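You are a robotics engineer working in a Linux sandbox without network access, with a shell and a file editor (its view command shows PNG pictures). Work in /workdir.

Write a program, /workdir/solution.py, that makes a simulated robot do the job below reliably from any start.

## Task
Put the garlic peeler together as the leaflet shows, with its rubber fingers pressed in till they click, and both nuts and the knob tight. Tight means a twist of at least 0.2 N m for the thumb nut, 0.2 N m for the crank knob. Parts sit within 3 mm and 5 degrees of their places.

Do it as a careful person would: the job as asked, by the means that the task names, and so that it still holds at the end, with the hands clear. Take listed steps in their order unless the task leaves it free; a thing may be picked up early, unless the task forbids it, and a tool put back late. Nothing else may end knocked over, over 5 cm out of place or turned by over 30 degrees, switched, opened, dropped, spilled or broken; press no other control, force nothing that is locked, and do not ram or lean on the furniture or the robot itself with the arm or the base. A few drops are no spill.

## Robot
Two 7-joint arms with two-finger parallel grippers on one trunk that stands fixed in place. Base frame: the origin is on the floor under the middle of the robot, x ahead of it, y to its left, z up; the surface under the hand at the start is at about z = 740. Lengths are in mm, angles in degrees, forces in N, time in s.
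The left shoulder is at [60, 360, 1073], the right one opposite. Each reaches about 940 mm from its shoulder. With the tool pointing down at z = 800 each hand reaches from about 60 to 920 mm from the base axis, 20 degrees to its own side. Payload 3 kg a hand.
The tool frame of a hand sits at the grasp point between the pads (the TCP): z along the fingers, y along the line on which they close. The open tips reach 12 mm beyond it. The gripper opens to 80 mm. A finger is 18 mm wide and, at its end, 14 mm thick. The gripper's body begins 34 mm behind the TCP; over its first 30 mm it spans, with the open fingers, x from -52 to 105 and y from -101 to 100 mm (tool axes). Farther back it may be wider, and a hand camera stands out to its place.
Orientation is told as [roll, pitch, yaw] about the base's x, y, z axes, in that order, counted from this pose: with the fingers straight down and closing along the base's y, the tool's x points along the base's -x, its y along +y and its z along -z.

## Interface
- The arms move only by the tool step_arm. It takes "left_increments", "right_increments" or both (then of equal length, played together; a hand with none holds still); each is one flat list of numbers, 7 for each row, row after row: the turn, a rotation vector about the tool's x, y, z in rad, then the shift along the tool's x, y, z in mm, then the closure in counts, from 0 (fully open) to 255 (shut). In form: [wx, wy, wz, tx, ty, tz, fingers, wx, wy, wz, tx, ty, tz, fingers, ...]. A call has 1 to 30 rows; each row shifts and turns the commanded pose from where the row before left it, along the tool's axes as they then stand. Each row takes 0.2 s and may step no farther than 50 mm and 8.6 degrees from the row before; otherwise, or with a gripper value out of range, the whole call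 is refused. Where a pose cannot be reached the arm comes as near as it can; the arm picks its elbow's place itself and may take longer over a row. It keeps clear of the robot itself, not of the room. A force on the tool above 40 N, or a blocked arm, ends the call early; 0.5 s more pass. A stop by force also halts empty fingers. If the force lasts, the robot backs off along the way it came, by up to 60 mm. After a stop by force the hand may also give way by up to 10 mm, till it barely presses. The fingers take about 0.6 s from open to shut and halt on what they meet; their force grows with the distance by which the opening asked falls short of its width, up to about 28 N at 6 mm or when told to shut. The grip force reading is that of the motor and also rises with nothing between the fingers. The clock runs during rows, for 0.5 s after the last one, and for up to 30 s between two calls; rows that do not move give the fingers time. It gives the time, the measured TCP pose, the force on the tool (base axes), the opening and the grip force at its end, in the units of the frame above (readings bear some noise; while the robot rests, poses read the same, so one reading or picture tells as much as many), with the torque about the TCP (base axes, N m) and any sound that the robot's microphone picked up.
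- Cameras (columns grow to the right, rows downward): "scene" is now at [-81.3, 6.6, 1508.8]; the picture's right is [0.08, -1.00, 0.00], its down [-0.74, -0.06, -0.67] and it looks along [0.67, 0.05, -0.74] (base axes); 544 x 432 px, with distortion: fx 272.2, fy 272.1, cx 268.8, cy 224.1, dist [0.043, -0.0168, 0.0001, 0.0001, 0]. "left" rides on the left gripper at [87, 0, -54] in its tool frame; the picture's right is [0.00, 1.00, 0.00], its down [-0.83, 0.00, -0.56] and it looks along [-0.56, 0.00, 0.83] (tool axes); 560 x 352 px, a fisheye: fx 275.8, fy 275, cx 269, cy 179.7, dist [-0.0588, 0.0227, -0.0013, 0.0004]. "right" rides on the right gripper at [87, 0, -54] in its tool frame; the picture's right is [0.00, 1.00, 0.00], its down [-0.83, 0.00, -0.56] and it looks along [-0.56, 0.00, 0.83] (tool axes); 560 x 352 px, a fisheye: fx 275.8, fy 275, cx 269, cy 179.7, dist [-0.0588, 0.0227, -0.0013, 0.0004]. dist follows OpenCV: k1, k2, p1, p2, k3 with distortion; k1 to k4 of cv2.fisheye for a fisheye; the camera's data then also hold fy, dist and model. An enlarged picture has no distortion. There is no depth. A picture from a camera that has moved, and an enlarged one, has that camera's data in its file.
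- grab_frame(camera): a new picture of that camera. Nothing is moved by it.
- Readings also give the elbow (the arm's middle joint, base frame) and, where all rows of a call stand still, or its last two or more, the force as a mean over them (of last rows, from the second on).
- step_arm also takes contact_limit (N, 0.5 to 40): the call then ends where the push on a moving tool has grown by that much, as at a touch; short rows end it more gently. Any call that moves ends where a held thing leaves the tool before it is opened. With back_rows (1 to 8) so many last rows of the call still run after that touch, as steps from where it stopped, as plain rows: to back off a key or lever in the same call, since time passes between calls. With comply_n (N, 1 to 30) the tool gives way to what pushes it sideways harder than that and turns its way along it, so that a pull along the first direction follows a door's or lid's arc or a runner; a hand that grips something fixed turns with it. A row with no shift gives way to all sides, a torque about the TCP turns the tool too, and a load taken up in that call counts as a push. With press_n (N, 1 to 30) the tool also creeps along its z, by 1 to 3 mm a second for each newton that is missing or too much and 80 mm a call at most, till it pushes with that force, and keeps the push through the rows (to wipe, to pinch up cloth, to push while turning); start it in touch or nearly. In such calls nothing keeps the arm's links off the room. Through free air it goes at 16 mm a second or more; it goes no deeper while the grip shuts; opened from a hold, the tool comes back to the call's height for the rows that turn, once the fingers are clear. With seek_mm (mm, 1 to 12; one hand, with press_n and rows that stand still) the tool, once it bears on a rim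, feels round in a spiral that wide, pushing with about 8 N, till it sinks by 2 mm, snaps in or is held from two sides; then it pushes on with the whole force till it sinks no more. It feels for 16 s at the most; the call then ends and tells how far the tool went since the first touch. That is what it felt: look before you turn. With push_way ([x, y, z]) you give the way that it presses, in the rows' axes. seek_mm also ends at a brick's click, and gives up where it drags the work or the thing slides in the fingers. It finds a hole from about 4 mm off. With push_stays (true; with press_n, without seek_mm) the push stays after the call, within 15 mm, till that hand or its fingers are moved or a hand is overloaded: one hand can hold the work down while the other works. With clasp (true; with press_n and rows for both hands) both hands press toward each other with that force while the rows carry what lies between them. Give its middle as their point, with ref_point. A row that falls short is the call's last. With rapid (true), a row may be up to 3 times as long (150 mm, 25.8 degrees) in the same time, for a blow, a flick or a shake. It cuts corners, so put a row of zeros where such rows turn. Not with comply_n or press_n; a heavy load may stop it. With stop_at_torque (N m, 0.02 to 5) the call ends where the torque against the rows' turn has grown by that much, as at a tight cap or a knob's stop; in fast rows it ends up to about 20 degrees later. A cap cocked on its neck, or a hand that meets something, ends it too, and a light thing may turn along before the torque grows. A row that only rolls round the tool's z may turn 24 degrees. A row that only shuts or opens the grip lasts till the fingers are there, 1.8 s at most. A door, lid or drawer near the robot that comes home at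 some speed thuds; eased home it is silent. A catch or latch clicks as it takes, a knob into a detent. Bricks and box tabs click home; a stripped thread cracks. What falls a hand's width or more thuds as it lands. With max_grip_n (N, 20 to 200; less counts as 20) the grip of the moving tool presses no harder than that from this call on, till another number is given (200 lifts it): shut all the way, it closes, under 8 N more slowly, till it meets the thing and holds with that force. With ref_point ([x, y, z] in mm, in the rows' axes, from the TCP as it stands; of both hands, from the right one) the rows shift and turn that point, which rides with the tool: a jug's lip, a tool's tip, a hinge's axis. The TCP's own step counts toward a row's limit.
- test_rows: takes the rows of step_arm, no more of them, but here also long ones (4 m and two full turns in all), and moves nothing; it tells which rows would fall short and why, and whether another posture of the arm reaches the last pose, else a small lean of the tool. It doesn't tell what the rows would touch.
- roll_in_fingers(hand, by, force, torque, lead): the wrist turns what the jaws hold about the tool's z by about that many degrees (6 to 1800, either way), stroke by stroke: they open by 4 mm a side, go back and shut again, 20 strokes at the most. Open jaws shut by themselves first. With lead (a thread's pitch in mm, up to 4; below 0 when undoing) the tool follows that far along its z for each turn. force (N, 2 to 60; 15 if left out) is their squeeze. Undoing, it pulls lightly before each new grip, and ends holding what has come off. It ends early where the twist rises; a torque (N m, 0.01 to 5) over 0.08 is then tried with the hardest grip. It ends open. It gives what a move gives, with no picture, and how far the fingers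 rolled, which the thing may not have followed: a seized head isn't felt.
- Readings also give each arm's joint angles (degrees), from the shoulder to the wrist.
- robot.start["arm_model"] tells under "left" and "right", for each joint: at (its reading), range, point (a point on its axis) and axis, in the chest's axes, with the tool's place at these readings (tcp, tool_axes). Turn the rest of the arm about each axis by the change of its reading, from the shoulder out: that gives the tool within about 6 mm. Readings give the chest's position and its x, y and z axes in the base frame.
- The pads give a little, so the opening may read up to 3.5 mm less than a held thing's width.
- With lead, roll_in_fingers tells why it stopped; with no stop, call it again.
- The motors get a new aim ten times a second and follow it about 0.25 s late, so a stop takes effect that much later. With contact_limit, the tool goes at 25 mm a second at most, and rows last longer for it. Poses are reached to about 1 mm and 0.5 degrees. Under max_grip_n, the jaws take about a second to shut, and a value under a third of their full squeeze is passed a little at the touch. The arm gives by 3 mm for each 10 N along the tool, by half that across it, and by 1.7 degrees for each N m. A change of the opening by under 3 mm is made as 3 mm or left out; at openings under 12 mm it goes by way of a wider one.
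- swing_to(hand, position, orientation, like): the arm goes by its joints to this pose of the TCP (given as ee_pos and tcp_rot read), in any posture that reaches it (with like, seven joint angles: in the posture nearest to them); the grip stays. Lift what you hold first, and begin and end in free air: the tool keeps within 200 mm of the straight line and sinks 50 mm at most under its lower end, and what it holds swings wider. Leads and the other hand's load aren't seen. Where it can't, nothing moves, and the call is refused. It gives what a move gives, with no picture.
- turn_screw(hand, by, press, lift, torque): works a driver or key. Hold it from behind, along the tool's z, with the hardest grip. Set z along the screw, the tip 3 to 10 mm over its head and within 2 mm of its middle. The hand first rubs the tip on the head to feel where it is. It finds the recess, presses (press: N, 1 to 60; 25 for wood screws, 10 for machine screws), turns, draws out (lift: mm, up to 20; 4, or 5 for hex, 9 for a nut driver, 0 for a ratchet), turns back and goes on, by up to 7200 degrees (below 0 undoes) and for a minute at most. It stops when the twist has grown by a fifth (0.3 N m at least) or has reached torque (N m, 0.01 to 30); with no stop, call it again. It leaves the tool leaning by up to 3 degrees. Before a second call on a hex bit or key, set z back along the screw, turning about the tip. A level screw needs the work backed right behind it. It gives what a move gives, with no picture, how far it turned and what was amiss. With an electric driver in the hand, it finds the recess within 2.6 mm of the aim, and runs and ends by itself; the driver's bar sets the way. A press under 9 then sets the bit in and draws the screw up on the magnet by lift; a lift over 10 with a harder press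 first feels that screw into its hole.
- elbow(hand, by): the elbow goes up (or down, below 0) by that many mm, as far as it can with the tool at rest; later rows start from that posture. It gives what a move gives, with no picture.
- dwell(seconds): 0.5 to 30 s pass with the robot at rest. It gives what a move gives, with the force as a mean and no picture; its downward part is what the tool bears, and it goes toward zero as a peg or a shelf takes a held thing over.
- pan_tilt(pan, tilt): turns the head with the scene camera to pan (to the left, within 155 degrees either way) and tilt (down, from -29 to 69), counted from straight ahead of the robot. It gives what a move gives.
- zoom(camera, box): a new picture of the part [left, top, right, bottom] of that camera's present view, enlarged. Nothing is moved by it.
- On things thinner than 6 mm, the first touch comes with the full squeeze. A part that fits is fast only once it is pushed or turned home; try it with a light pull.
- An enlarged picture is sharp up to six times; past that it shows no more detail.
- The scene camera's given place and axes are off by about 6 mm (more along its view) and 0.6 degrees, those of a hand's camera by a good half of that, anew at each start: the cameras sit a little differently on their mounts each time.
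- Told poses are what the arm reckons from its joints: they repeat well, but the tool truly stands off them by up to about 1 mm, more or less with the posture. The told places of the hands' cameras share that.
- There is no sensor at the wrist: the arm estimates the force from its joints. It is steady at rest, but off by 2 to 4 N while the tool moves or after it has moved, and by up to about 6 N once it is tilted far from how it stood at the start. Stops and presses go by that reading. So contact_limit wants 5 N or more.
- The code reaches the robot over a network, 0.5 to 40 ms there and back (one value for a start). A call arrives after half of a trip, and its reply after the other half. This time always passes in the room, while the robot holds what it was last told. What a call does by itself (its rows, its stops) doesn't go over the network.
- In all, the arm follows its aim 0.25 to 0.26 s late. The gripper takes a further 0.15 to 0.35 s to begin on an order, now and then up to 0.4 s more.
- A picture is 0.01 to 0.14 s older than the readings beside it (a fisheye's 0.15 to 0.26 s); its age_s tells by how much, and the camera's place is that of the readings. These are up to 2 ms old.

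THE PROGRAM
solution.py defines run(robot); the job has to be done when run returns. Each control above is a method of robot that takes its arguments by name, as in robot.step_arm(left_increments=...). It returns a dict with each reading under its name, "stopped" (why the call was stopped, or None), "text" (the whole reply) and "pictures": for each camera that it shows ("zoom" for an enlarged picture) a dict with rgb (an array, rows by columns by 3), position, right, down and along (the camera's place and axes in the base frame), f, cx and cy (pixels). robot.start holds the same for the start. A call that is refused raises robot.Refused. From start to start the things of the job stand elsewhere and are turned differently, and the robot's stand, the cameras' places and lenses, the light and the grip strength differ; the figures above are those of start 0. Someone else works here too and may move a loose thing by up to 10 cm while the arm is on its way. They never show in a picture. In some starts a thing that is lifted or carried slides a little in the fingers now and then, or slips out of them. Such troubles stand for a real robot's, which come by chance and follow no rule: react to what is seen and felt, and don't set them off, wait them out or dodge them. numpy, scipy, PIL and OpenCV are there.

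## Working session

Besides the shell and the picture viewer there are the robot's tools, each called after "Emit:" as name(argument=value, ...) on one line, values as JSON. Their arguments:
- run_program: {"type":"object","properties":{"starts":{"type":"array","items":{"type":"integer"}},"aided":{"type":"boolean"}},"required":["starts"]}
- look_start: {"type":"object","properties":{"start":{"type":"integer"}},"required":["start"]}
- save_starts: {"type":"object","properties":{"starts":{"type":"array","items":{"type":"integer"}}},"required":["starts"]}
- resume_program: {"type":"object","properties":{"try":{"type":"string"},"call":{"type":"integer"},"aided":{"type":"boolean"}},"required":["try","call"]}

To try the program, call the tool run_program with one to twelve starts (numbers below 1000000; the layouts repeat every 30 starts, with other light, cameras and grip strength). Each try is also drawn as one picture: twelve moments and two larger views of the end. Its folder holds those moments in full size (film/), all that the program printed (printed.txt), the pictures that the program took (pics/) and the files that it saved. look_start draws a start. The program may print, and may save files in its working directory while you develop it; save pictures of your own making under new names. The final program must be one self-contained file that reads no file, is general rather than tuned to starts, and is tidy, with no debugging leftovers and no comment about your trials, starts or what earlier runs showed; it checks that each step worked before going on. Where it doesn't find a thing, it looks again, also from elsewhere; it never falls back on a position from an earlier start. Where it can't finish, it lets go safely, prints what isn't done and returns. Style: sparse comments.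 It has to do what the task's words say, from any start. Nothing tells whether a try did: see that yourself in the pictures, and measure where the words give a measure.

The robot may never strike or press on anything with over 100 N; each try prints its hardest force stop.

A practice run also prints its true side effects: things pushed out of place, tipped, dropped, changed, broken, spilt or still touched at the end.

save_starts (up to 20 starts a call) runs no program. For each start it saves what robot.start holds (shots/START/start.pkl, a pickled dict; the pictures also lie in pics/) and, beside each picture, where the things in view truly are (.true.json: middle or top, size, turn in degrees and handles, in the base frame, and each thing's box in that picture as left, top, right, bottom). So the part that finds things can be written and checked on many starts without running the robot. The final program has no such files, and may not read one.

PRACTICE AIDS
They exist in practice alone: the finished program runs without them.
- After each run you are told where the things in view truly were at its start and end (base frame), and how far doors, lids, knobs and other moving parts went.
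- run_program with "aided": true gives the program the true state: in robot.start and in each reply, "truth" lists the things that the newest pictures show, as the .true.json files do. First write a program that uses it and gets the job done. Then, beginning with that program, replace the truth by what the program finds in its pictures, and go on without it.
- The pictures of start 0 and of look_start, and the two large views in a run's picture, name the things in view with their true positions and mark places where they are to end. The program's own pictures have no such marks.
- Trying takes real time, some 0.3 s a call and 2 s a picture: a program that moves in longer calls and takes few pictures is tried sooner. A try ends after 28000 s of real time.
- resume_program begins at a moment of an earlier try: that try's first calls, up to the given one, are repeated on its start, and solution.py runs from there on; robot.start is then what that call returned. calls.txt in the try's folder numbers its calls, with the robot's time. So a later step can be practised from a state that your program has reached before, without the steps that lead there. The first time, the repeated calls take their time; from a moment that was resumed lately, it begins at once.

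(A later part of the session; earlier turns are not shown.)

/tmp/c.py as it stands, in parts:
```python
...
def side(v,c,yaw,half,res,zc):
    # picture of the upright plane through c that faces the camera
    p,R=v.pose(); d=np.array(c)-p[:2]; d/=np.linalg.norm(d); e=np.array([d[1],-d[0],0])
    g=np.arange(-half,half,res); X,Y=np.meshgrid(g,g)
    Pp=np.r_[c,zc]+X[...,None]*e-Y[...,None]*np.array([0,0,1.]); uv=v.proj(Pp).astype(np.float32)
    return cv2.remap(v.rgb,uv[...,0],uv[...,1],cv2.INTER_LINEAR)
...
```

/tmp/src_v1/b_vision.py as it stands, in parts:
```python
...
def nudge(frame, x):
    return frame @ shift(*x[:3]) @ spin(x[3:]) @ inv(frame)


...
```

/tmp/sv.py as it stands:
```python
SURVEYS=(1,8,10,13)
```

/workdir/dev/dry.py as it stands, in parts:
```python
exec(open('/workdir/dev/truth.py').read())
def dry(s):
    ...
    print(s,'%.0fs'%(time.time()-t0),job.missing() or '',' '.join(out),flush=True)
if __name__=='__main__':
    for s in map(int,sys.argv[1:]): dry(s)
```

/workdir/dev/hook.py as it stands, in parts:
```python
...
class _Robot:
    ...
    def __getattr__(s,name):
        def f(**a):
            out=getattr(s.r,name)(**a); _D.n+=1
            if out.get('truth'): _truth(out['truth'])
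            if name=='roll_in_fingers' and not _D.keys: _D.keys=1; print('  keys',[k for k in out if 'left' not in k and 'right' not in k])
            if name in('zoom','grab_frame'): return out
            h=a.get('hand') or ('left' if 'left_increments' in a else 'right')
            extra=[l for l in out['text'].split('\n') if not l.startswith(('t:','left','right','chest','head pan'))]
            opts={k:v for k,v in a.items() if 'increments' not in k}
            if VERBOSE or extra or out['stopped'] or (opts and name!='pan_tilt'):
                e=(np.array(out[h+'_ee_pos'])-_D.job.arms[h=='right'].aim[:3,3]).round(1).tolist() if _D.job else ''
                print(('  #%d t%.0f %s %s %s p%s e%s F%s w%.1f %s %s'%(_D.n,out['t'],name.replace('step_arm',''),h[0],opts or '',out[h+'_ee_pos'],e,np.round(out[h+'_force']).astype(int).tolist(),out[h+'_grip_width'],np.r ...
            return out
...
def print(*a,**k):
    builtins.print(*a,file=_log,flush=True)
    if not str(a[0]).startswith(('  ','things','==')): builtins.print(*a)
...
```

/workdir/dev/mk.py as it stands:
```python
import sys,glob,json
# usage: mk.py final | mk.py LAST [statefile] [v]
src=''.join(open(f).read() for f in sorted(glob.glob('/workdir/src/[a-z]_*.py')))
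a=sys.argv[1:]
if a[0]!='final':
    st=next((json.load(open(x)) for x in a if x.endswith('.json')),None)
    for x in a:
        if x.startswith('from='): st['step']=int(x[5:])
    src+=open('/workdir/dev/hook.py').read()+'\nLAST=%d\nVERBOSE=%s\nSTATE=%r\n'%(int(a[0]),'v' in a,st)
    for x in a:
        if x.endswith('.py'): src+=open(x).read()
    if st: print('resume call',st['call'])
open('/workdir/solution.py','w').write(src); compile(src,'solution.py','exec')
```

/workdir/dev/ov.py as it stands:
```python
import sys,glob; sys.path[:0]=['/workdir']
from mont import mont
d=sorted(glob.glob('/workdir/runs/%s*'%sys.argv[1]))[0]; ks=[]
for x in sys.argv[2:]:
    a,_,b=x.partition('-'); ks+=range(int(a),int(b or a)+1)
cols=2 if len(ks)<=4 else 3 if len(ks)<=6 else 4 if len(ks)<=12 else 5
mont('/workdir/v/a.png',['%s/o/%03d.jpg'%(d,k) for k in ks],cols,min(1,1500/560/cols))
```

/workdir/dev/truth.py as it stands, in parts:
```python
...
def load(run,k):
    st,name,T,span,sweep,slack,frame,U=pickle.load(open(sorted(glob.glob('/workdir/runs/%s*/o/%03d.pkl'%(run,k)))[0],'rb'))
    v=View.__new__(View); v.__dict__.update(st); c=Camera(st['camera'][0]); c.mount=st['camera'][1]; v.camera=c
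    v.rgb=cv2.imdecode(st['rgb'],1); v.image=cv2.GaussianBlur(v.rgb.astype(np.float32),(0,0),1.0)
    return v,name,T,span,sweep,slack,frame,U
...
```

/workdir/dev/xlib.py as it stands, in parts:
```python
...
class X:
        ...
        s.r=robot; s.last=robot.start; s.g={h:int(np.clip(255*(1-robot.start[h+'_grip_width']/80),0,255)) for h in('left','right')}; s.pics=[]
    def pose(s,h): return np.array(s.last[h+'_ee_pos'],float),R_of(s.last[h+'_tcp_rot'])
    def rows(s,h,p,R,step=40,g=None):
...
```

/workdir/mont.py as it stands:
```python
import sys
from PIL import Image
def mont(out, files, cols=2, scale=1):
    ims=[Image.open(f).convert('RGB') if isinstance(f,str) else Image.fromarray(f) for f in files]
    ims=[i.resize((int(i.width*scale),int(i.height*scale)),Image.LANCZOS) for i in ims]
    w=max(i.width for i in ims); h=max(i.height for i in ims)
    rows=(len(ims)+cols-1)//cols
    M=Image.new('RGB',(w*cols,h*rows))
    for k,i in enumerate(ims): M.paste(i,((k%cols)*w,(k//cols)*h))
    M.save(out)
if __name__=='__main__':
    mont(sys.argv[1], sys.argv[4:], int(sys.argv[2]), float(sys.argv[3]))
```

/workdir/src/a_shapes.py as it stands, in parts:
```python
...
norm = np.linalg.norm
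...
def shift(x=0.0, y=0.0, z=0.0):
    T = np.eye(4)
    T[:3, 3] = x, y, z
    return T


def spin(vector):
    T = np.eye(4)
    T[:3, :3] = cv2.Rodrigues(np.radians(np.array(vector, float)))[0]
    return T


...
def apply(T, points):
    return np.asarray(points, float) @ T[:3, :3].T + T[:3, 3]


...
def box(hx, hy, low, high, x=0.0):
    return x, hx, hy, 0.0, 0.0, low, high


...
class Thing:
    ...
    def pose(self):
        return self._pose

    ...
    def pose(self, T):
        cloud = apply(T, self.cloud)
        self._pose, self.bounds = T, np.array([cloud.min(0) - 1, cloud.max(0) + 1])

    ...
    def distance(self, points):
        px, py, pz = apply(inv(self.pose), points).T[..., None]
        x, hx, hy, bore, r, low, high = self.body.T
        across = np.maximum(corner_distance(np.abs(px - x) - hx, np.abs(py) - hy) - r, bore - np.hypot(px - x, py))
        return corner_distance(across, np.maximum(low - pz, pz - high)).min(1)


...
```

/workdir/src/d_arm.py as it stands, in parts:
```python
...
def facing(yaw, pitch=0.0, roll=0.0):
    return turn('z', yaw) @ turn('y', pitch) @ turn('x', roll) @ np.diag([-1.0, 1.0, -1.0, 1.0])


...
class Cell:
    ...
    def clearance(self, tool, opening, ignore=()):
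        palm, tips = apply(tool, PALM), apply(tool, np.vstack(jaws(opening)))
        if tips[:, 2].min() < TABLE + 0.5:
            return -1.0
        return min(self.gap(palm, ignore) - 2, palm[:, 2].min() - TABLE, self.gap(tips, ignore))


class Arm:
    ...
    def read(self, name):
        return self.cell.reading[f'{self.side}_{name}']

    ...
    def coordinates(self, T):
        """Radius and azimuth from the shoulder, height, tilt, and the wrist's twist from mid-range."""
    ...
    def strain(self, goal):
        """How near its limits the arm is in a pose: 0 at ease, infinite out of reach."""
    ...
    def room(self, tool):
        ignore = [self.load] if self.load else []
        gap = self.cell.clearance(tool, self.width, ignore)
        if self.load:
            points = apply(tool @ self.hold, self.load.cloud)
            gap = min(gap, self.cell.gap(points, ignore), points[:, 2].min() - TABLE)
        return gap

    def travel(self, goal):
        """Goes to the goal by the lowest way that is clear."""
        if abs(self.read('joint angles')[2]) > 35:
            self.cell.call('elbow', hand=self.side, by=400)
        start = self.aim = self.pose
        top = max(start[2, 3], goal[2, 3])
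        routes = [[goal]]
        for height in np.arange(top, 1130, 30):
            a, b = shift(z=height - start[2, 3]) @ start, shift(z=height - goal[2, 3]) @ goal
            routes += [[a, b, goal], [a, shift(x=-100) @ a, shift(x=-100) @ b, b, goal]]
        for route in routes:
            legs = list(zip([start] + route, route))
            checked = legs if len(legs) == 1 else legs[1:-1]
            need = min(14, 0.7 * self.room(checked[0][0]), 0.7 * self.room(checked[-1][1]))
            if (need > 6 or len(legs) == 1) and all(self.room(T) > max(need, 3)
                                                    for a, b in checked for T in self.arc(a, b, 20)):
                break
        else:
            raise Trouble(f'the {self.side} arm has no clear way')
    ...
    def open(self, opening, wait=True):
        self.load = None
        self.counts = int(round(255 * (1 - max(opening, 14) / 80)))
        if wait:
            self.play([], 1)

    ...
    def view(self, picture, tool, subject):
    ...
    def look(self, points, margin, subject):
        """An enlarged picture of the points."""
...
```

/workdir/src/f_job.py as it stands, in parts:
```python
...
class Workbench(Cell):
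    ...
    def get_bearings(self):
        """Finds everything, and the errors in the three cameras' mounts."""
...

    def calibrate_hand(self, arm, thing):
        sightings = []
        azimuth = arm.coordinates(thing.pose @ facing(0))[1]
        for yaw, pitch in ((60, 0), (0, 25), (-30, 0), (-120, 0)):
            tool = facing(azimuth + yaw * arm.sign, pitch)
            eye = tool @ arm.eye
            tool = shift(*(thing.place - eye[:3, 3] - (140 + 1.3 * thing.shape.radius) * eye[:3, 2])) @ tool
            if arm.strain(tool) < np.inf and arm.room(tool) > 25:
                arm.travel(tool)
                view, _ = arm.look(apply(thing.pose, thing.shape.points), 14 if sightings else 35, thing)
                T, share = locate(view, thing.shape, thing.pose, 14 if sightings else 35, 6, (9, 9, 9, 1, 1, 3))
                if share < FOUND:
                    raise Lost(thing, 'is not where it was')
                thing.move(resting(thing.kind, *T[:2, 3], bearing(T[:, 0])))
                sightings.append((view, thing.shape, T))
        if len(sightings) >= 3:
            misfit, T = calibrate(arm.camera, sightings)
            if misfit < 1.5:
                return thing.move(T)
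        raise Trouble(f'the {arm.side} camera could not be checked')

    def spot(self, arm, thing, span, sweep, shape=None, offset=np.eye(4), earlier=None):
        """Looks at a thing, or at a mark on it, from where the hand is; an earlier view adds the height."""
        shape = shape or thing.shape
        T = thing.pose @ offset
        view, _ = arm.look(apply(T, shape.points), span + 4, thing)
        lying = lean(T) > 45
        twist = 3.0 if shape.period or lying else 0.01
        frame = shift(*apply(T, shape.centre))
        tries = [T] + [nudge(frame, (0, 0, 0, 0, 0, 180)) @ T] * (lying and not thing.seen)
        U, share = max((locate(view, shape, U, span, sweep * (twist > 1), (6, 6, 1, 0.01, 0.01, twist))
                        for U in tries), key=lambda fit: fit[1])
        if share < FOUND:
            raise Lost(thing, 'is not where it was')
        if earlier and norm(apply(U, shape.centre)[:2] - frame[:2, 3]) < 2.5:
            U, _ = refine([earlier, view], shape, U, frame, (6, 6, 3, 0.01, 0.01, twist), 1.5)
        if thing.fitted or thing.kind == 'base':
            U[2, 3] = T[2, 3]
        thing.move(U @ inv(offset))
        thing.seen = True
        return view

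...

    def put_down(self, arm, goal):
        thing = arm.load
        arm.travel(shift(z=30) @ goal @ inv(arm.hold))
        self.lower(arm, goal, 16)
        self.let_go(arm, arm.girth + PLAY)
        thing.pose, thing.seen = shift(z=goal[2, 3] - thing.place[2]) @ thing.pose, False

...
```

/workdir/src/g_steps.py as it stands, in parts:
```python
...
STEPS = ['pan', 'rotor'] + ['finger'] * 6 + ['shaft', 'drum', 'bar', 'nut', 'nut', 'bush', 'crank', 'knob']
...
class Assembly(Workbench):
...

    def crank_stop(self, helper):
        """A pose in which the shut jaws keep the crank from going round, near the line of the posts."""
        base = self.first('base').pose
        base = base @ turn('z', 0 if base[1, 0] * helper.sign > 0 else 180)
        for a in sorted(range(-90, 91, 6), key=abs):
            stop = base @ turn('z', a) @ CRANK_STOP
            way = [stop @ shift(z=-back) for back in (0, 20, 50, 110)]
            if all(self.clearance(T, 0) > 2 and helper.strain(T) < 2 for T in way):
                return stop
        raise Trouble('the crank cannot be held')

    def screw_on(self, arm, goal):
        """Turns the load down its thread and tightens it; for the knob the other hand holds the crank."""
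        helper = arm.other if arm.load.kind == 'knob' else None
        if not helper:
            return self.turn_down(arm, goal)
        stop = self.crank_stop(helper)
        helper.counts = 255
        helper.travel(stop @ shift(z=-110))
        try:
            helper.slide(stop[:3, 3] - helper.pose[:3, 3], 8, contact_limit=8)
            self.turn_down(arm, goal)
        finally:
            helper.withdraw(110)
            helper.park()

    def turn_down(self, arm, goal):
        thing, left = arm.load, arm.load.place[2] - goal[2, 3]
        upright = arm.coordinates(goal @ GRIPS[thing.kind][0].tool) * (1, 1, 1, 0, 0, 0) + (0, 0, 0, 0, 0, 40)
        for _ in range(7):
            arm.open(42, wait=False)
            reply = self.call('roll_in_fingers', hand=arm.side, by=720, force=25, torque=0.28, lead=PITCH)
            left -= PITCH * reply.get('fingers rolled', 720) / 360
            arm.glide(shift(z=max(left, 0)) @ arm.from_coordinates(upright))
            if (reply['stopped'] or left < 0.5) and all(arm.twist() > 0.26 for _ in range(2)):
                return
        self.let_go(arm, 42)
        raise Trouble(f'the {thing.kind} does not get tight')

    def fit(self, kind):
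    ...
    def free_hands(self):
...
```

```bash
cd /workdir; head -22 runs/025_start13/log.txt | cut -c1-220; grep -h calib runs/025_start{0,3,5}/log.txt | cut -c1-200; python dev/ov.py 025_start13 1-4
```

```text
  #4 t11 dwell r {'seconds': 0.5} p[249.7 -699.6 1100.3] e[-0.3 0.4 0.3] F[-1 1 -1] w79.9  
  [1] l calibrate_hand rotor share 0.97 d[-8.6 -3.3 -3.7] r[0.2 0.1 0.9] -> [342.9 299.2 736.3] yaw -22.4 lean 0.3
  !! Trouble('the left camera could not be checked') calibrate_hand:1196 < get_bearings:1166
Trouble: the left camera could not be checked
  #16 t29 dwell r {'seconds': 0.5} p[249.6 -699.6 1100.4] e[-0.4 0.4 0.4] F[-2 1 0] w79.9  
  > things [('leaflet', [714, 81]), ('base', [583, 37]), ('bar', [394, 60]), ('rails', [394, 60]), ('block', [379, -178]), ('shaft', [382, -239]), ('rotor', [352, 302]), ('pan', [559, 339]), ('drum', [548, -178]), ('fing
  #25 t38 dwell r {'seconds': 0.5} p[249.6 -699.6 1100.4] e[-0.4 0.4 0.4] F[-2 1 0] w79.9  
  [2] l calibrate_hand rotor share 0.97 d[-8.7 -3.3 -3.3] r[0.2 0.2 0.9] -> [342.8 299.1 736.7] yaw -22.4 lean 0.3
  !! Trouble('the left camera could not be checked') calibrate_hand:1196 < get_bearings:1166
Trouble: the left camera could not be checked
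  #37 t56 dwell r {'seconds': 0.5} p[249.8 -699.8 1100.2] e[-0.2 0.2 0.2] F[-1 -1 -1] w79.9  
  > things [('leaflet', [714, 81]), ('base', [583, 37]), ('bar', [394, 60]), ('rails', [394, 60]), ('block', [379, -178]), ('shaft', [382, -239]), ('rotor', [352, 302]), ('pan', [560, 339]), ('drum', [548, -178]), ('fing
  #46 t64 dwell r {'seconds': 0.5} p[249.8 -699.7 1100.2] e[-0.2 0.3 0.2] F[-1 -1 -1] w79.9  
  [3] l calibrate_hand rotor share 0.97 d[-8.2 -3.3 -3.5] r[0.2 0.1 1. ] -> [343.3 299.1 736.6] yaw -22.4 lean 0.3
  !! Trouble('the left camera could not be checked') calibrate_hand:1196 < get_bearings:1166
Trouble: the left camera could not be checked
  #58 t81 dwell r {'seconds': 0.5} p[249.8 -699.6 1100.4] e[-0.2 0.4 0.4] F[-1 1 -2] w79.9  
  > things [('leaflet', [714, 83]), ('base', [583, 37]), ('bar', [394, 60]), ('rails', [394, 60]), ('block', [379, -178]), ('shaft', [382, -239]), ('rotor', [352, 302]), ('pan', [559, 339]), ('drum', [548, -178]), ('fing
  #67 t90 dwell r {'seconds': 0.5} p[249.8 -699.6 1100.4] e[-0.2 0.4 0.4] F[-1 1 -2] w79.9  
  [4] l calibrate_hand rotor share 0.97 d[-8.4 -3.3 -3.7] r[0.2 0.1 1. ] -> [343.1 299.2 736.4] yaw -22.4 lean 0.3
  !! Trouble('the left camera could not be checked') calibrate_hand:1196 < get_bearings:1166
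Trouble: the left camera could not be checked
  [1] l calibrate_hand rotor share 1.00 d[-1.6  9.  -2.8] r[ 0.  -0.4  0.6] -> [474.2 275.8 737.2] yaw 16.4 lean 0.4
  [2] l calibrate_hand rotor share 0.95 d[-1.7 -1.6 -3.2] r[-0.1 -0.1  0.2] -> [472.6 274.2 736.8] yaw 16.6 lean 0.2
  [3] l calibrate_hand rotor share 0.95 d[ 0.1 -0.7 -2.6] r[-0.2  0.1 -0.1] -> [472.6 273.4 737.4] yaw 16.4 lean 0.3
  [4] l calibrate_hand rotor share 0.90 d[-2.5  1.4 -3. ] r[ 0.2  0.3 -0. ] -> [470.  274.9 737. ] yaw 16.4 lean 0.3
  calib left misfit 0.11 [ 0.7   0.34 -3.  ] [0.1  0.12 0.3 ] [472.2 275.4 739.7] yaw 16.2 lean 0.0
  [1] l calibrate_hand rotor share 0.95 d[-3.   8.3  1.1] r[-0.  -0.  -0.4] -> [406.1 392.9 741.1] yaw -21.4 lean 0.0
  [2] l calibrate_hand rotor share 0.98 d[ 1.6 -2.7 -0.7] r[ 0.  -0.2  0. ] -> [407.8 390.3 739.3] yaw -21.4 lean 0.2
  [3] l calibrate_hand rotor share 0.89 d[-6.  -2.3  0.9] r[-0.  -0.3  0. ] -> [401.9 388.  740.9] yaw -21.4 lean 0.3
  calib left misfit 0.17 [ 0.82 -3.33 -0.73] [ 0.04 -0.03 -0.08] [404.1 390.6 739.5] yaw -21.3 lean 0.0
  [1] l calibrate_hand rotor share 0.94 d[-3.7 -7.7  0. ] r[-0.1 -0.3 -0.5] -> [492.4 342.1 740.1] yaw 22.8 lean 0.3
  [2] l calibrate_hand rotor share 0.96 d[ 0.5 -3.7 -1.5] r[-0.2  0.   0.1] -> [492.9 338.3 738.5] yaw 22.9 lean 0.2
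  [3] l calibrate_hand rotor share 0.93 d[-1.4 -1.   0.1] r[-0.2  0.1 -0.1] -> [491.4 337.2 740.1] yaw 22.8 lean 0.2
  [4] l calibrate_hand rotor share 0.87 d[-5.1  0.8  0.2] r[ 0.1  0.2 -0. ] -> [486.2 338.1 740.2] yaw 22.7 lean 0.2
  calib left misfit 0.17 [ 0.88 -2.93 -1.21] [0.08 0.18 0.18] [489.4 340.1 739.3] yaw 22.7 lean 0.0
```

```bash
cd /workdir; python - <<'EOF'
p='src/f_job.py'; s=open(p).read()
s=s.replace("""        tries = [T] + [nudge(frame, (0, 0, 0, 0, 0, 180)) @ T] * (lying and not thing.seen)
""","""        tries = [T, nudge(frame, (0, 0, 0, 0, 0, 180)) @ T] if lying and not thing.seen else [T]
""")
a=s.index("    def calibrate_hand"); b=s.index("                view, _ = arm.look(apply(thing.pose, thing.shape.points), 14")
s=s[:a]+'''    def calibrate_hand(self, arm, thing):
        sightings = []
        azimuth = arm.coordinates(thing.pose @ facing(0))[1]
        for yaw, pitch in ((60, 0), (0, 25), (-30, 0), (-120, 0)):
            tools = []
            for a, p in product((0, 20, -20), (0, -15, 15, -35)):
                tool = facing(azimuth + (yaw + a) * arm.sign, pitch + p)
                tool = shift(*(thing.place - apply(tool @ arm.eye, (0, 0, 140 + 1.3 * thing.shape.radius)))) @ tool
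                if arm.room(tool) > 25:
                    tools.append((arm.strain(tool) + abs(a) / 50 + abs(p) / 40, tool))
            cost, tool = min(tools, key=lambda pair: pair[0], default=(np.inf, None))
            if cost < np.inf:
                arm.travel(tool)
'''+s[b:]
open(p,'w').write(s)
EOF
cat > dev/mock.py <<'EOF'
exec(open('/workdir/dev/truth.py').read())
from scipy.spatial.transform import Rotation
import os
class Mock:
    class Refused(Exception): pass
    def __init__(s,n):
        s.start=pickle.load(open(f'/workdir/shots/{n}/start.pkl','rb')); s.r=dict(s.start); s.n=n; s.calls=0; s.t=0; s.w=27; s.notes=[]; s.zooms=0
        s.P=pickle.load(open((glob.glob(f'/workdir/runs/007_start{n}/pics.pkl')+glob.glob(f'/workdir/runs/024_start{n}/pics.pkl'))[0],'rb'))
    def reply(s,**k):
        s.calls+=1; s.r=dict(s.r,stopped=None,text='heard: snap',t=s.t,**k); return s.r
    def note(s,m):
        import traceback
        m+=' in '+'<'.join(x.name for x in traceback.extract_stack()[-3:2:-1] if x.name not in('call','play','g','persist','run1','fit'))
        if not any(n.split(' in ')[1]==m.split(' in ')[1] and n[:8]==m[:8] for n in s.notes): s.notes.append(m)
    def step_arm(s,left_increments=None,right_increments=None,**o):
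        json.dumps([left_increments,right_increments,o])
        arm=s.job.arms[left_increments is None]; rows=np.reshape(left_increments or right_increments,(-1,7)); T=arm.pose; h=arm.side
        assert 1<=len(rows)<=30
        for r in rows:
            a=np.degrees(norm(r[:3]))
            assert norm(r[3:6])<=50 and (a<=8.6 or norm(r[:2])<1e-6 and a<24),r
            T=T@shift(*r[3:6])@spin(np.degrees(r[:3])); s.t+=0.2
            if norm(r[:6])>1e-6:
                if arm.strain(T)==np.inf: s.note('REACH %s %s'%(h,arm.coordinates(T).round()))
                ign=[t for t in s.job.things if t is arm.load or t.distance(T[None,:3,3])[0]<16]
                g=s.job.clearance(T,arm.width,ign)
                if g<0: s.note('HIT %s %.0f at %s'%(h,g,T[:3,3].round()))
        s.t+=.5
        w=80*(1-rows[-1,6]/255)
        if rows[-1,6]==255: w=s.w
        e=Rotation.from_matrix(T[:3,:3]@np.diag([-1.,1,-1])).as_euler('xyz',degrees=True)
        return s.reply(**{h+'_ee_pos':T[:3,3].tolist(),h+'_tcp_rot':e.tolist(),h+'_grip_width':w,h+'_moment':[0,0,.4]})
    def pan_tilt(s,**k): return s.reply()
    dwell=elbow=pan_tilt
    def roll_in_fingers(s,**k): return s.reply(**{'fingers rolled':720.,k['hand']+'_grip_width':42})
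    def grab_frame(s,camera): s.k=0; return dict(pictures=dict(scene=s.P[0]))
    def zoom(s,camera,box):
        s.zooms+=1
        if camera=='scene': s.k+=1; return dict(pictures=dict(zoom=s.P[s.k]))
        assert box[0]>=0 and box[1]>=0 and box[2]<=560 and box[3]<=352,box
        arm=s.job.arms[camera=='right']; r,d,a,p=(arm.pose@arm.eyes[0])[:3].T
        return dict(pictures=dict(zoom=dict(rgb=np.zeros((50,50,3),np.uint8),position=p,right=r,down=d,along=a,f=30.,cx=25.,cy=25.)))
_loc,_ref=locate,refine
def locate(view,shape,T,*a): return _loc(view,shape,T,*a) if view.camera.name=='scene' else (T,.9)
def refine(views,shape,T,*a): return _ref(views,shape,T,*a) if views[0].camera.name=='scene' else (T,.9)
def pre(cls,name,fn):
    f=getattr(cls,name)
    def g(self,*a): fn(self,*a); return f(self,*a)
    setattr(cls,name,g)
pre(Workbench,'grasp',lambda s,arm,th,grip,rise:(setattr(s.robot,'w',grip.width),s.robot.log.append('%s:%s'%(th.kind[:2],arm.side[0]))))
pre(Assembly,'receive',lambda s,*a:setattr(s.robot,'w',13))
pre(Assembly,'crank_stop',lambda s,*a:setattr(s.robot,'w',0))
pre(Assembly,'turn_down',lambda s,*a:setattr(s.robot,'w',27))
pre(Workbench,'put_down',lambda s,*a:s.robot.log.append('PUT'))
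def run1(n):
    m=Mock(n); m.log=[]; job=m.job=Assembly(m); t0=time.time()
    try:
        job.get_bearings()
        for k in STEPS: job.fit(k)
        job.free_hands()
    except Trouble as e: m.notes.append('TROUBLE %s'%e)
    print(n,'%.0fs'%(time.time()-t0),'calls',m.calls,'zooms',m.zooms,'t %.0f'%m.t,' '.join(m.log)); [print('    ',x) for x in m.notes]; sys.stdout.flush()
if __name__=='__main__':
    for n in map(int,sys.argv[1:]): run1(n)
EOF
(timeout 500 python dev/mock.py 0 3 > /tmp/d1.txt 2>&1 &) ; timeout 500 python dev/mock.py 13 5 > /tmp/d2.txt 2>&1; sleep 15; cat /tmp/d1.txt /tmp/d2.txt
```

```text
0 50s calls 467 zooms 137 t 943 pa:l ro:l fi:r fi:r fi:l fi:l PUT fi:r fi:l PUT fi:r fi:r PUT fi:r sh:l dr:r ba:l nu:l nu:l bu:l cr:l kn:l
     REACH right [ 773.   32. 1100.   -0.   -0.  -25.] in travel<park<take<set_aside<fetch
     HIT left -1 at [481. -27. 752.] in slide<lower<put_down<set_aside<fetch
     HIT left -3 at [680.  61. 786.] in slide<let_go
     REACH right [312.   5. 793.   0.   0.   5.] in travel<put_down<set_aside<fetch
     HIT right -1 at [510. -30. 752.] in slide<lower<put_down<set_aside<fetch
13 43s calls 447 zooms 133 t 925 pa:r ro:r fi:l fi:r fi:l fi:l fi:l fi:l PUT fi:l sh:l dr:l ba:r nu:r nu:l bu:r cr:l kn:l
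     HIT right -3 at [586.  78. 786.] in slide<let_go
     HIT left -1 at [450. -60. 752.] in slide<lower<put_down<set_aside<fetch
5 44s calls 458 zooms 136 t 936 pa:l ro:l fi:r fi:r fi:r fi:l fi:r fi:l PUT fi:l sh:l ba:l PUT dr:r ba:l nu:l nu:r bu:l cr:l kn:l
     HIT left -3 at [676. 144. 786.] in slide<let_go
     HIT left -1 at [480.  30. 752.] in slide<lower<put_down<set_aside<fetch
     HIT right -3 at [672. 103. 786.] in slide<let_go
     HIT left -1 at [ 600. -120.  752.] in slide<lower<put_down<set_aside<clear_ahead<fetch
```

```bash
cd /workdir; python - <<'EOF'
p='src/d_arm.py'; s=open(p).read()
s=s.replace("""        top = max(start[2, 3], goal[2, 3])
        routes = [[goal]]
        for height in np.arange(top, 1130, 30):
            a, b = shift(z=height - start[2, 3]) @ start, shift(z=height - goal[2, 3]) @ goal
""","""        routes = [[goal]]
        for height in np.arange(min(start[2, 3], goal[2, 3]) + 10, 1130, 25):
            a, b = (shift(z=max(0, height - T[2, 3])) @ T for T in (start, goal))
""")
open(p,'w').write(s)
EOF
(timeout 550 python dev/mock.py 1 2 4 7 8 9 10 11 > /tmp/d1.txt 2>&1 &) ; timeout 550 python dev/mock.py 12 14 15 16 17 18 19 0 > /tmp/d2.txt 2>&1; sleep 5; cat /tmp/d1.txt /tmp/d2.txt | grep -v "HIT.* -1 at.*lower<put_down\|786.\] in slide<let_go"; python dev/mk.py 16 /tmp/sv.py
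```

```text
1 64s calls 505 zooms 140 t 1051 pa:l ro:r fi:r fi:r fi:l dr:r PUT fi:l fi:l PUT fi:r fi:l PUT fi:r sh:l ba:l PUT bu:l PUT dr:r ba:l nu:r nu:r bu:r cr:l kn:l
     REACH left [ 298.   32.  804.   -0.   -0. -142.] in travel<measure<sight_seat<insert
2 53s calls 506 zooms 141 t 1058 pa:l ro:r fi:r fi:l fi:l fi:r dr:l PUT fi:l PUT fi:r fi:r PUT fi:l sh:l ba:r PUT dr:l ba:l nu:r nu:l bu:l cr:l PUT cr:l kn:r
4 50s calls 478 zooms 138 t 997 pa:l ro:l fi:r fi:l fi:l fi:l fi:r PUT fi:l fi:r PUT fi:l sh:l ba:r PUT dr:l ba:l nu:l nu:l bu:r cr:l kn:l
7 60s calls 491 zooms 141 t 1008 pa:l ro:r fi:r fi:l fi:l dr:r PUT fi:r PUT fi:l fi:r PUT fi:l fi:l PUT fi:r sh:r dr:r ba:l nu:r nu:l bu:l cr:l kn:l
     HIT left -1 at [658.  20. 834.] in slide<press<press_home<insert
     REACH left [ 298.    5.  804.   -0.   -0. -137.] in travel<measure<sight_seat<insert
8 50s calls 470 zooms 138 t 960 pa:l ro:l fi:r fi:r fi:l PUT fi:r fi:l fi:l fi:r PUT fi:r sh:l ba:l PUT dr:r ba:l nu:l nu:r bu:l cr:l kn:l
     REACH left [311.  -3. 816.  -0.   0.  31.] in travel<measure<sight_seat<insert
     HIT left -0 at [747.  74. 780.] in slide<press<press_home<insert
9 57s calls 491 zooms 141 t 1017 pa:l ro:r fi:r fi:l fi:l fi:r PUT fi:l fi:l PUT fi:r fi:l PUT fi:r sh:l ba:l PUT dr:l ba:r nu:l nu:r bu:l cr:l kn:r
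10 49s calls 470 zooms 137 t 961 pa:l ro:l fi:r fi:l fi:l fi:r fi:l PUT fi:l fi:r PUT fi:l sh:l ba:r PUT dr:r ba:l nu:l nu:r bu:r cr:l kn:l
     REACH left [304.   8. 891.   0.  -0.   6.] in travel<measure<sight_seat<insert
12 52s calls 474 zooms 138 t 981 pa:l ro:r fi:r fi:l fi:l fi:r fi:l PUT fi:r sh:l PUT fi:r PUT fi:r sh:r dr:r ba:l nu:r nu:r bu:l cr:l kn:l
     REACH left [741. -76. 803.  -0.   0. 155.] in travel<hand_over<fetch
     HIT left -1 at [613.   1. 844.] in slide<press<press_home<insert
     REACH left [314.  11. 804.   0.   0. -46.] in travel<measure<sight_seat<insert
14 51s calls 496 zooms 139 t 1050 pa:l ro:r fi:l fi:l fi:r fi:r PUT fi:l fi:l PUT fi:l fi:l PUT fi:r sh:r ba:r PUT dr:r ba:l nu:r nu:l bu:r cr:l kn:l
15 49s calls 475 zooms 138 t 995 pa:l ro:l fi:r fi:r fi:l fi:l fi:r PUT fi:l fi:l PUT fi:l sh:l ba:l PUT dr:r ba:l nu:r nu:l bu:l cr:l kn:l
16 68s calls 495 zooms 139 t 1043 pa:l ro:l fi:r fi:l fi:l fi:r PUT fi:l fi:l PUT fi:l fi:l PUT fi:l sh:l ba:r PUT dr:r ba:l nu:l nu:r bu:r cr:l kn:r
     REACH left [303.   6. 878.   0.  -0. -12.] in travel<measure<take<fetch
     REACH left [299.  46. 804.   0.  -0.  12.] in travel<measure<sight_seat<insert
17 61s calls 504 zooms 143 t 1043 pa:l ro:l fi:r fi:l PUT fi:r fi:l fi:l PUT fi:r fi:l PUT fi:l fi:r PUT fi:l sh:l ba:l PUT dr:l ba:r nu:r nu:l bu:r cr:l kn:l
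18 45s calls 473 zooms 138 t 967 pa:l ro:r fi:r fi:l fi:r fi:r PUT fi:l fi:l PUT fi:l fi:r sh:r dr:r ba:r nu:l nu:l bu:l cr:l kn:l PUT kn:r
     REACH right [326. -30. 855.  -0.  -0. -85.] in travel<measure<take<fetch
     REACH right [323.  -7. 854.  -0.  -0.  22.] in travel<measure<sight_seat<insert
     HIT right -1 at [676. -59. 844.] in slide<press<press_home<insert
     REACH left [298.  -5. 814.  -0.   0.   4.] in travel<measure<sight_seat<insert
19 46s calls 461 zooms 135 t 952 pa:l ro:r fi:l fi:r fi:r fi:l fi:l PUT fi:l fi:l PUT fi:l sh:l dr:r ba:l nu:l nu:r bu:l cr:l kn:r
     REACH left [558. -76. 799.  -0.   0. 157.] in travel<take<fetch
     REACH left [260.  21. 815.  -0.  15.  24.] in travel<measure<sight_seat<insert
0 52s calls 468 zooms 137 t 948 pa:l ro:l fi:r fi:r fi:l fi:l PUT fi:r fi:l PUT fi:r fi:r PUT fi:r sh:l dr:r ba:l nu:l nu:l bu:l cr:l kn:l
     REACH right [312.   5. 793.   0.   0.   5.] in travel<put_down<set_aside<fetch
```

```bash
cd /workdir; python - <<'EOF'
p='src/d_arm.py'; s=open(p).read()
s=s.replace("""        routes = [[goal]]
        for height""","""        routes, detours = [[goal]], []
        for height""")
s=s.replace("""            routes += [[a, b, goal], [a, shift(x=-100) @ a, shift(x=-100) @ b, b, goal]]
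        for route in routes:""","""            routes.append([a, b, goal])
            detours.append([a, shift(x=-100) @ a, shift(x=-100) @ b, b, goal])
        for route in routes[:12] + detours[4:]:""")
open(p,'w').write(s)
EOF
(timeout 550 python dev/mock.py 1 7 > /tmp/d1.txt 2>&1 &) ; timeout 550 python dev/mock.py 16 18 19 > /tmp/d2.txt 2>&1; cat /tmp/d1.txt /tmp/d2.txt | grep -v "HIT.* -1 at.*lower<put_down\|786.\] in slide<let_go"; python dev/mk.py 16 /tmp/sv.py
```

```text
1 66s calls 500 zooms 140 t 1021 pa:l ro:r fi:r fi:r fi:l dr:r PUT fi:l fi:l PUT fi:r fi:l PUT fi:r sh:l ba:l PUT bu:l PUT dr:r ba:l nu:r nu:r bu:r cr:l kn:l
7 60s calls 490 zooms 141 t 995 pa:l ro:r fi:r fi:l fi:l dr:r PUT fi:r PUT fi:l fi:r PUT fi:l fi:l PUT fi:r sh:r dr:r ba:l nu:r nu:l bu:l cr:l kn:l
     HIT left -1 at [658.  20. 834.] in slide<press<press_home<insert
16 70s calls 492 zooms 139 t 1016 pa:l ro:l fi:r fi:l fi:l fi:r PUT fi:l fi:l PUT fi:l fi:l PUT fi:l sh:l ba:r PUT dr:r ba:l nu:l nu:r bu:r cr:l kn:r
18 47s calls 469 zooms 138 t 947 pa:l ro:r fi:r fi:l fi:r fi:r PUT fi:l fi:l PUT fi:l fi:r sh:r dr:r ba:r nu:l nu:l bu:l cr:l kn:l PUT kn:r
     HIT right -1 at [676. -59. 844.] in slide<press<press_home<insert
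19 47s calls 460 zooms 135 t 939 pa:l ro:r fi:l fi:r fi:r fi:l fi:l PUT fi:l fi:l PUT fi:l sh:l dr:r ba:l nu:l nu:r bu:l cr:l kn:r
```

Emit:
run_program(starts=[0,3,5,13], aided=true)

```text
start 0: the program ran to its end; ended at 1794 s after 943 calls; force stops 1, the hardest at 63 N; side effects: none; picture: runs/026_start0/film.png
truly, at the start (base frame, mm): peeler base middle [712.0, 97.0, 798.0], turned -83.0 degrees; skin pan middle [811.0, 340.0, 751.0], turned -99.0 degrees; peeler rotor middle [472.0, 275.0, 757.0], turned -104.0 degrees; drive shaft middle [490.0, -247.0, 790.0], turned -90.0 degrees; peeling drum middle [667.0, -199.0, 776.0], turned -91.0 degrees; bearing bar middle [579.0, 18.0, 757.0], turned -83.0 degrees; brass bush middle [433.0, 160.0, 749.0], turned 70.0 degrees; peeler crank middle [467.0, 447.0, 764.0], turned -112.0 degrees; rubber finger middle [439.0, -323.0, 747.0], turned 146.0 degrees; rubber finger middle [436.0, -175.0, 747.0], turned -114.0 degrees; rubber finger middle [417.0, -119.0, 747.0], turned -59.0 degrees; rubber finger middle [430.0, 75.0, 747.0], turned 100.0 degrees; rubber finger middle [468.0, -51.0, 747.0], turned -46.0 degrees; rubber finger middle [559.0, -151.0, 747.0], turned -143.0 degrees; thumb nut middle [413.0, -39.0, 748.0], turned 113.0 degrees; thumb nut middle [709.0, -78.0, 748.0], turned 127.0 degrees
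truly, at the end (base frame, mm): peeler base middle [711.0, 97.0, 798.0], turned -83.0 degrees; skin pan middle [712.0, 97.0, 766.0], turned -74.0 degrees; peeler rotor middle [711.0, 97.0, 782.0], turned -78.0 degrees; drive shaft middle [711.0, 97.0, 830.0], turned 41.0 degrees; peeling drum middle [711.0, 97.0, 794.0], turned -14.0 degrees; bearing bar middle [711.0, 97.0, 837.0], turned -83.0 degrees; brass bush middle [711.0, 97.0, 841.0], turned 74.0 degrees; peeler crank middle [718.0, 63.0, 872.0], turned -79.0 degrees; rubber finger middle [672.0, 110.0, 787.0], turned -37.0 degrees; rubber finger middle [703.0, 137.0, 787.0], turned -130.0 degrees; rubber finger middle [719.0, 57.0, 787.0], turned 53.0 degrees; rubber finger middle [742.0, 124.0, 787.0], turned -121.0 degrees; rubber finger middle [750.0, 84.0, 787.0], turned -46.0 degrees; rubber finger middle [680.0, 70.0, 787.0], turned -77.0 degrees; thumb nut middle [723.0, 0.0, 850.0], turned 78.0 degrees; thumb nut middle [699.0, 194.0, 850.0], turned -12.0 degrees
Trouble: the pan is not where it was
Trouble: the finger could not be gripped
Trouble: the finger could not be gripped
Trouble: the left arm falls short
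Trouble: the crank is not where it was
Trouble: a crank is not to be seen
Trouble: a crank is not to be seen
Trouble: a crank is not to be seen
Trouble: a crank is not to be seen
Trouble: a crank is not to be seen
Trouble: a crank is not to be seen
step 14 Traceback (most recent call last):
  File "solution.py", line 1741, in run
    job.persist(_traced(job.fit),STEPS[i])
    ~~~~~~~~~~~^^^^^^^^^^^^^^^^^^^^^^^^^^^
  File "solution.py", line 1604, in persist
    raise Trouble('giving up')
<run_path>.Trouble: giving up

start 3: the program ran to its end; ended at 1568 s after 765 calls; force stops 0; side effects: none; picture: runs/026_start3/film.png
truly, at the start (base frame, mm): peeler base middle [604.0, 160.0, 798.0], turned -108.0 degrees; skin pan middle [570.0, 385.0, 751.0], turned -90.0 degrees; peeler rotor middle [404.0, 390.0, 757.0], turned -81.0 degrees; drive shaft middle [390.0, -147.0, 790.0], turned -90.0 degrees; peeling drum middle [613.0, -144.0, 776.0], turned -143.0 degrees; bearing bar middle [446.0, 160.0, 757.0], turned -84.0 degrees; brass bush middle [301.0, 320.0, 749.0], turned 124.0 degrees; peeler crank middle [654.0, 526.0, 764.0], turned 7.0 degrees; rubber finger middle [476.0, -69.0, 747.0], turned -59.0 degrees; rubber finger middle [323.0, -86.0, 747.0], turned -61.0 degrees; rubber finger middle [673.0, 0.0, 747.0], turned -92.0 degrees; rubber finger middle [366.0, 200.0, 747.0], turned -44.0 degrees; rubber finger middle [477.0, -138.0, 747.0], turned -30.0 degrees; rubber finger middle [306.0, 39.0, 747.0], turned 105.0 degrees; thumb nut middle [302.0, 219.0, 748.0], turned 142.0 degrees; thumb nut middle [371.0, 259.0, 748.0], turned 110.0 degrees
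truly, at the end (base frame, mm): peeler base middle [604.0, 160.0, 798.0], turned -108.0 degrees; skin pan middle [604.0, 161.0, 766.0], turned 44.0 degrees; peeler rotor middle [604.0, 160.0, 782.0], turned -107.0 degrees; peeling drum middle [604.0, 160.0, 794.0], turned 0.0 degrees; bearing bar middle [604.0, 160.0, 837.0], turned 72.0 degrees; brass bush middle [301.0, 320.0, 749.0], turned 124.0 degrees; peeler crank middle [654.0, 526.0, 764.0], turned 7.0 degrees; rubber finger middle [616.0, 199.0, 787.0], turned 41.0 degrees; rubber finger middle [564.0, 151.0, 787.0], turned -148.0 degrees; rubber finger middle [576.0, 190.0, 787.0], turned -1.0 degrees; rubber finger middle [632.0, 130.0, 787.0], turned 97.0 degrees; rubber finger middle [644.0, 169.0, 787.0], turned -137.0 degrees; thumb nut middle [634.0, 253.0, 850.0], turned -7.0 degrees; thumb nut middle [574.0, 67.0, 850.0], turned 68.0 degrees; crank knob middle [370.0, 77.0, 750.0], turned -18.0 degrees; bar rest middle [446.0, 160.0, 746.0], turned -84.0 degrees
Trouble: the right arm falls short
Trouble: the right arm falls short
Trouble: the right arm falls short
Trouble: the right arm falls short
Trouble: the right arm falls short
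Trouble: the right arm falls short
Trouble: the right arm falls short
step 13 Traceback (most recent call last):
  File "solution.py", line 1741, in run
    job.persist(_traced(job.fit),STEPS[i])
    ~~~~~~~~~~~^^^^^^^^^^^^^^^^^^^^^^^^^^^
  File "solution.py", line 1604, in persist
    raise Trouble('giving up')
<run_path>.Trouble: giving up

start 5: the program ran to its end; ended at 1739 s after 909 calls; force stops 0; side effects: none; picture: runs/026_start5/film.png
truly, at the start (base frame, mm): peeler base middle [701.0, 109.0, 798.0], turned -96.0 degrees; skin pan middle [683.0, 394.0, 751.0], turned 131.0 degrees; peeler rotor middle [489.0, 340.0, 757.0], turned -97.0 degrees; drive shaft middle [490.0, -197.0, 790.0], turned -90.0 degrees; peeling drum middle [770.0, -119.0, 776.0], turned -6.0 degrees; bearing bar middle [548.0, 114.0, 757.0], turned -91.0 degrees; brass bush middle [490.0, 102.0, 749.0], turned -79.0 degrees; peeler crank middle [467.0, 493.0, 764.0], turned 63.0 degrees; rubber finger middle [556.0, -231.0, 747.0], turned 17.0 degrees; rubber finger middle [608.0, -41.0, 747.0], turned 104.0 degrees; rubber finger middle [414.0, -120.0, 747.0], turned 24.0 degrees; rubber finger middle [387.0, 79.0, 747.0], turned 99.0 degrees; rubber finger middle [473.0, -284.0, 747.0], turned 93.0 degrees; rubber finger middle [454.0, 59.0, 747.0], turned 173.0 degrees; thumb nut middle [652.0, -223.0, 748.0], turned 0.0 degrees; thumb nut middle [427.0, -3.0, 748.0], turned -161.0 degrees
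truly, at the end (base frame, mm): peeler base middle [700.0, 109.0, 798.0], turned -96.0 degrees; skin pan middle [700.0, 109.0, 766.0], turned 92.0 degrees; peeler rotor middle [700.0, 109.0, 782.0], turned -101.0 degrees; drive shaft middle [700.0, 109.0, 830.0], turned -42.0 degrees; peeling drum middle [701.0, 109.0, 794.0], turned 51.0 degrees; bearing bar middle [700.0, 108.0, 837.0], turned -96.0 degrees; brass bush middle [700.0, 109.0, 841.0], turned -89.0 degrees; peeler crank middle [693.0, 75.0, 872.0], turned -102.0 degrees; rubber finger middle [669.0, 136.0, 787.0], turned -73.0 degrees; rubber finger middle [661.0, 96.0, 787.0], turned -41.0 degrees; rubber finger middle [692.0, 69.0, 787.0], turned 35.0 degrees; rubber finger middle [739.0, 123.0, 787.0], turned -141.0 degrees; rubber finger middle [731.0, 82.0, 787.0], turned -69.0 degrees; rubber finger middle [708.0, 150.0, 787.0], turned -51.0 degrees; thumb nut middle [689.0, 12.0, 850.0], turned 3.0 degrees; thumb nut middle [711.0, 206.0, 850.0], turned -132.0 degrees
Trouble: the bush does not go in
Trouble: the bush does not go in
Trouble: the crank is not where it was
Trouble: a crank is not to be seen
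Trouble: a crank is not to be seen
Trouble: a crank is not to be seen
Trouble: a crank is not to be seen
Trouble: a crank is not to be seen
Trouble: a crank is not to be seen
step 14 Traceback (most recent call last):
  File "solution.py", line 1741, in run
    job.persist(_traced(job.fit),STEPS[i])
    ~~~~~~~~~~~^^^^^^^^^^^^^^^^^^^^^^^^^^^
  File "solution.py", line 1604, in persist
    raise Trouble('giving up')
<run_path>.Trouble: giving up

start 13: the program ran to its end; ended at 1558 s after 815 calls; force stops 0; side effects: none; picture: runs/026_start13/film.png
truly, at the start (base frame, mm): peeler base middle [577.0, 38.0, 798.0], turned -93.0 degrees; skin pan middle [548.0, 337.0, 751.0], turned -84.0 degrees; peeler rotor middle [342.0, 298.0, 757.0], turned -82.0 degrees; drive shaft middle [382.0, -241.0, 790.0], turned -86.0 degrees; peeling drum middle [552.0, -179.0, 776.0], turned 91.0 degrees; bearing bar middle [389.0, 57.0, 757.0], turned -92.0 degrees; brass bush middle [320.0, 89.0, 749.0], turned 11.0 degrees; peeler crank middle [412.0, 469.0, 764.0], turned 19.0 degrees; rubber finger middle [276.0, 24.0, 747.0], turned 120.0 degrees; rubber finger middle [275.0, -94.0, 747.0], turned 153.0 degrees; rubber finger middle [266.0, -279.0, 747.0], turned 167.0 degrees; rubber finger middle [241.0, -29.0, 747.0], turned 107.0 degrees; rubber finger middle [371.0, -321.0, 747.0], turned -46.0 degrees; rubber finger middle [282.0, -59.0, 747.0], turned 167.0 degrees; thumb nut middle [591.0, 220.0, 748.0], turned 100.0 degrees; thumb nut middle [294.0, 158.0, 748.0], turned -175.0 degrees
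truly, at the end (base frame, mm): peeler base middle [576.0, 38.0, 798.0], turned -93.0 degrees; skin pan middle [576.0, 38.0, 766.0], turned -134.0 degrees; peeler rotor middle [576.0, 38.0, 782.0], turned -152.0 degrees; drive shaft middle [576.0, 38.0, 830.0], turned -33.0 degrees; peeling drum middle [576.0, 38.0, 794.0], turned 127.0 degrees; bearing bar middle [576.0, 38.0, 837.0], turned -93.0 degrees; brass bush middle [576.0, 38.0, 841.0], turned 73.0 degrees; peeler crank middle [545.0, 22.0, 872.0], turned -153.0 degrees; rubber finger middle [611.0, 16.0, 787.0], turned -58.0 degrees; rubber finger middle [578.0, 79.0, 787.0], turned 134.0 degrees; rubber finger middle [575.0, -3.0, 787.0], turned 38.0 degrees; thumb nut middle [571.0, -60.0, 850.0], turned 72.0 degrees; thumb nut middle [581.0, 136.0, 850.0], turned 127.0 degrees; crank knob middle [296.0, -198.0, 750.0], turned -32.0 degrees
Trouble: the crank is not where it was
Trouble: a crank is not to be seen
Trouble: a crank is not to be seen
Trouble: a crank is not to be seen
Trouble: a crank is not to be seen
Trouble: a crank is not to be seen
Trouble: a crank is not to be seen
step 14 Traceback (most recent call last):
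  File "solution.py", line 1741, in run
    job.persist(_traced(job.fit),STEPS[i])
    ~~~~~~~~~~~^^^^^^^^^^^^^^^^^^^^^^^^^^^
  File "solution.py", line 1604, in persist
    raise Trouble('giving up')
<run_path>.Trouble: giving up
```

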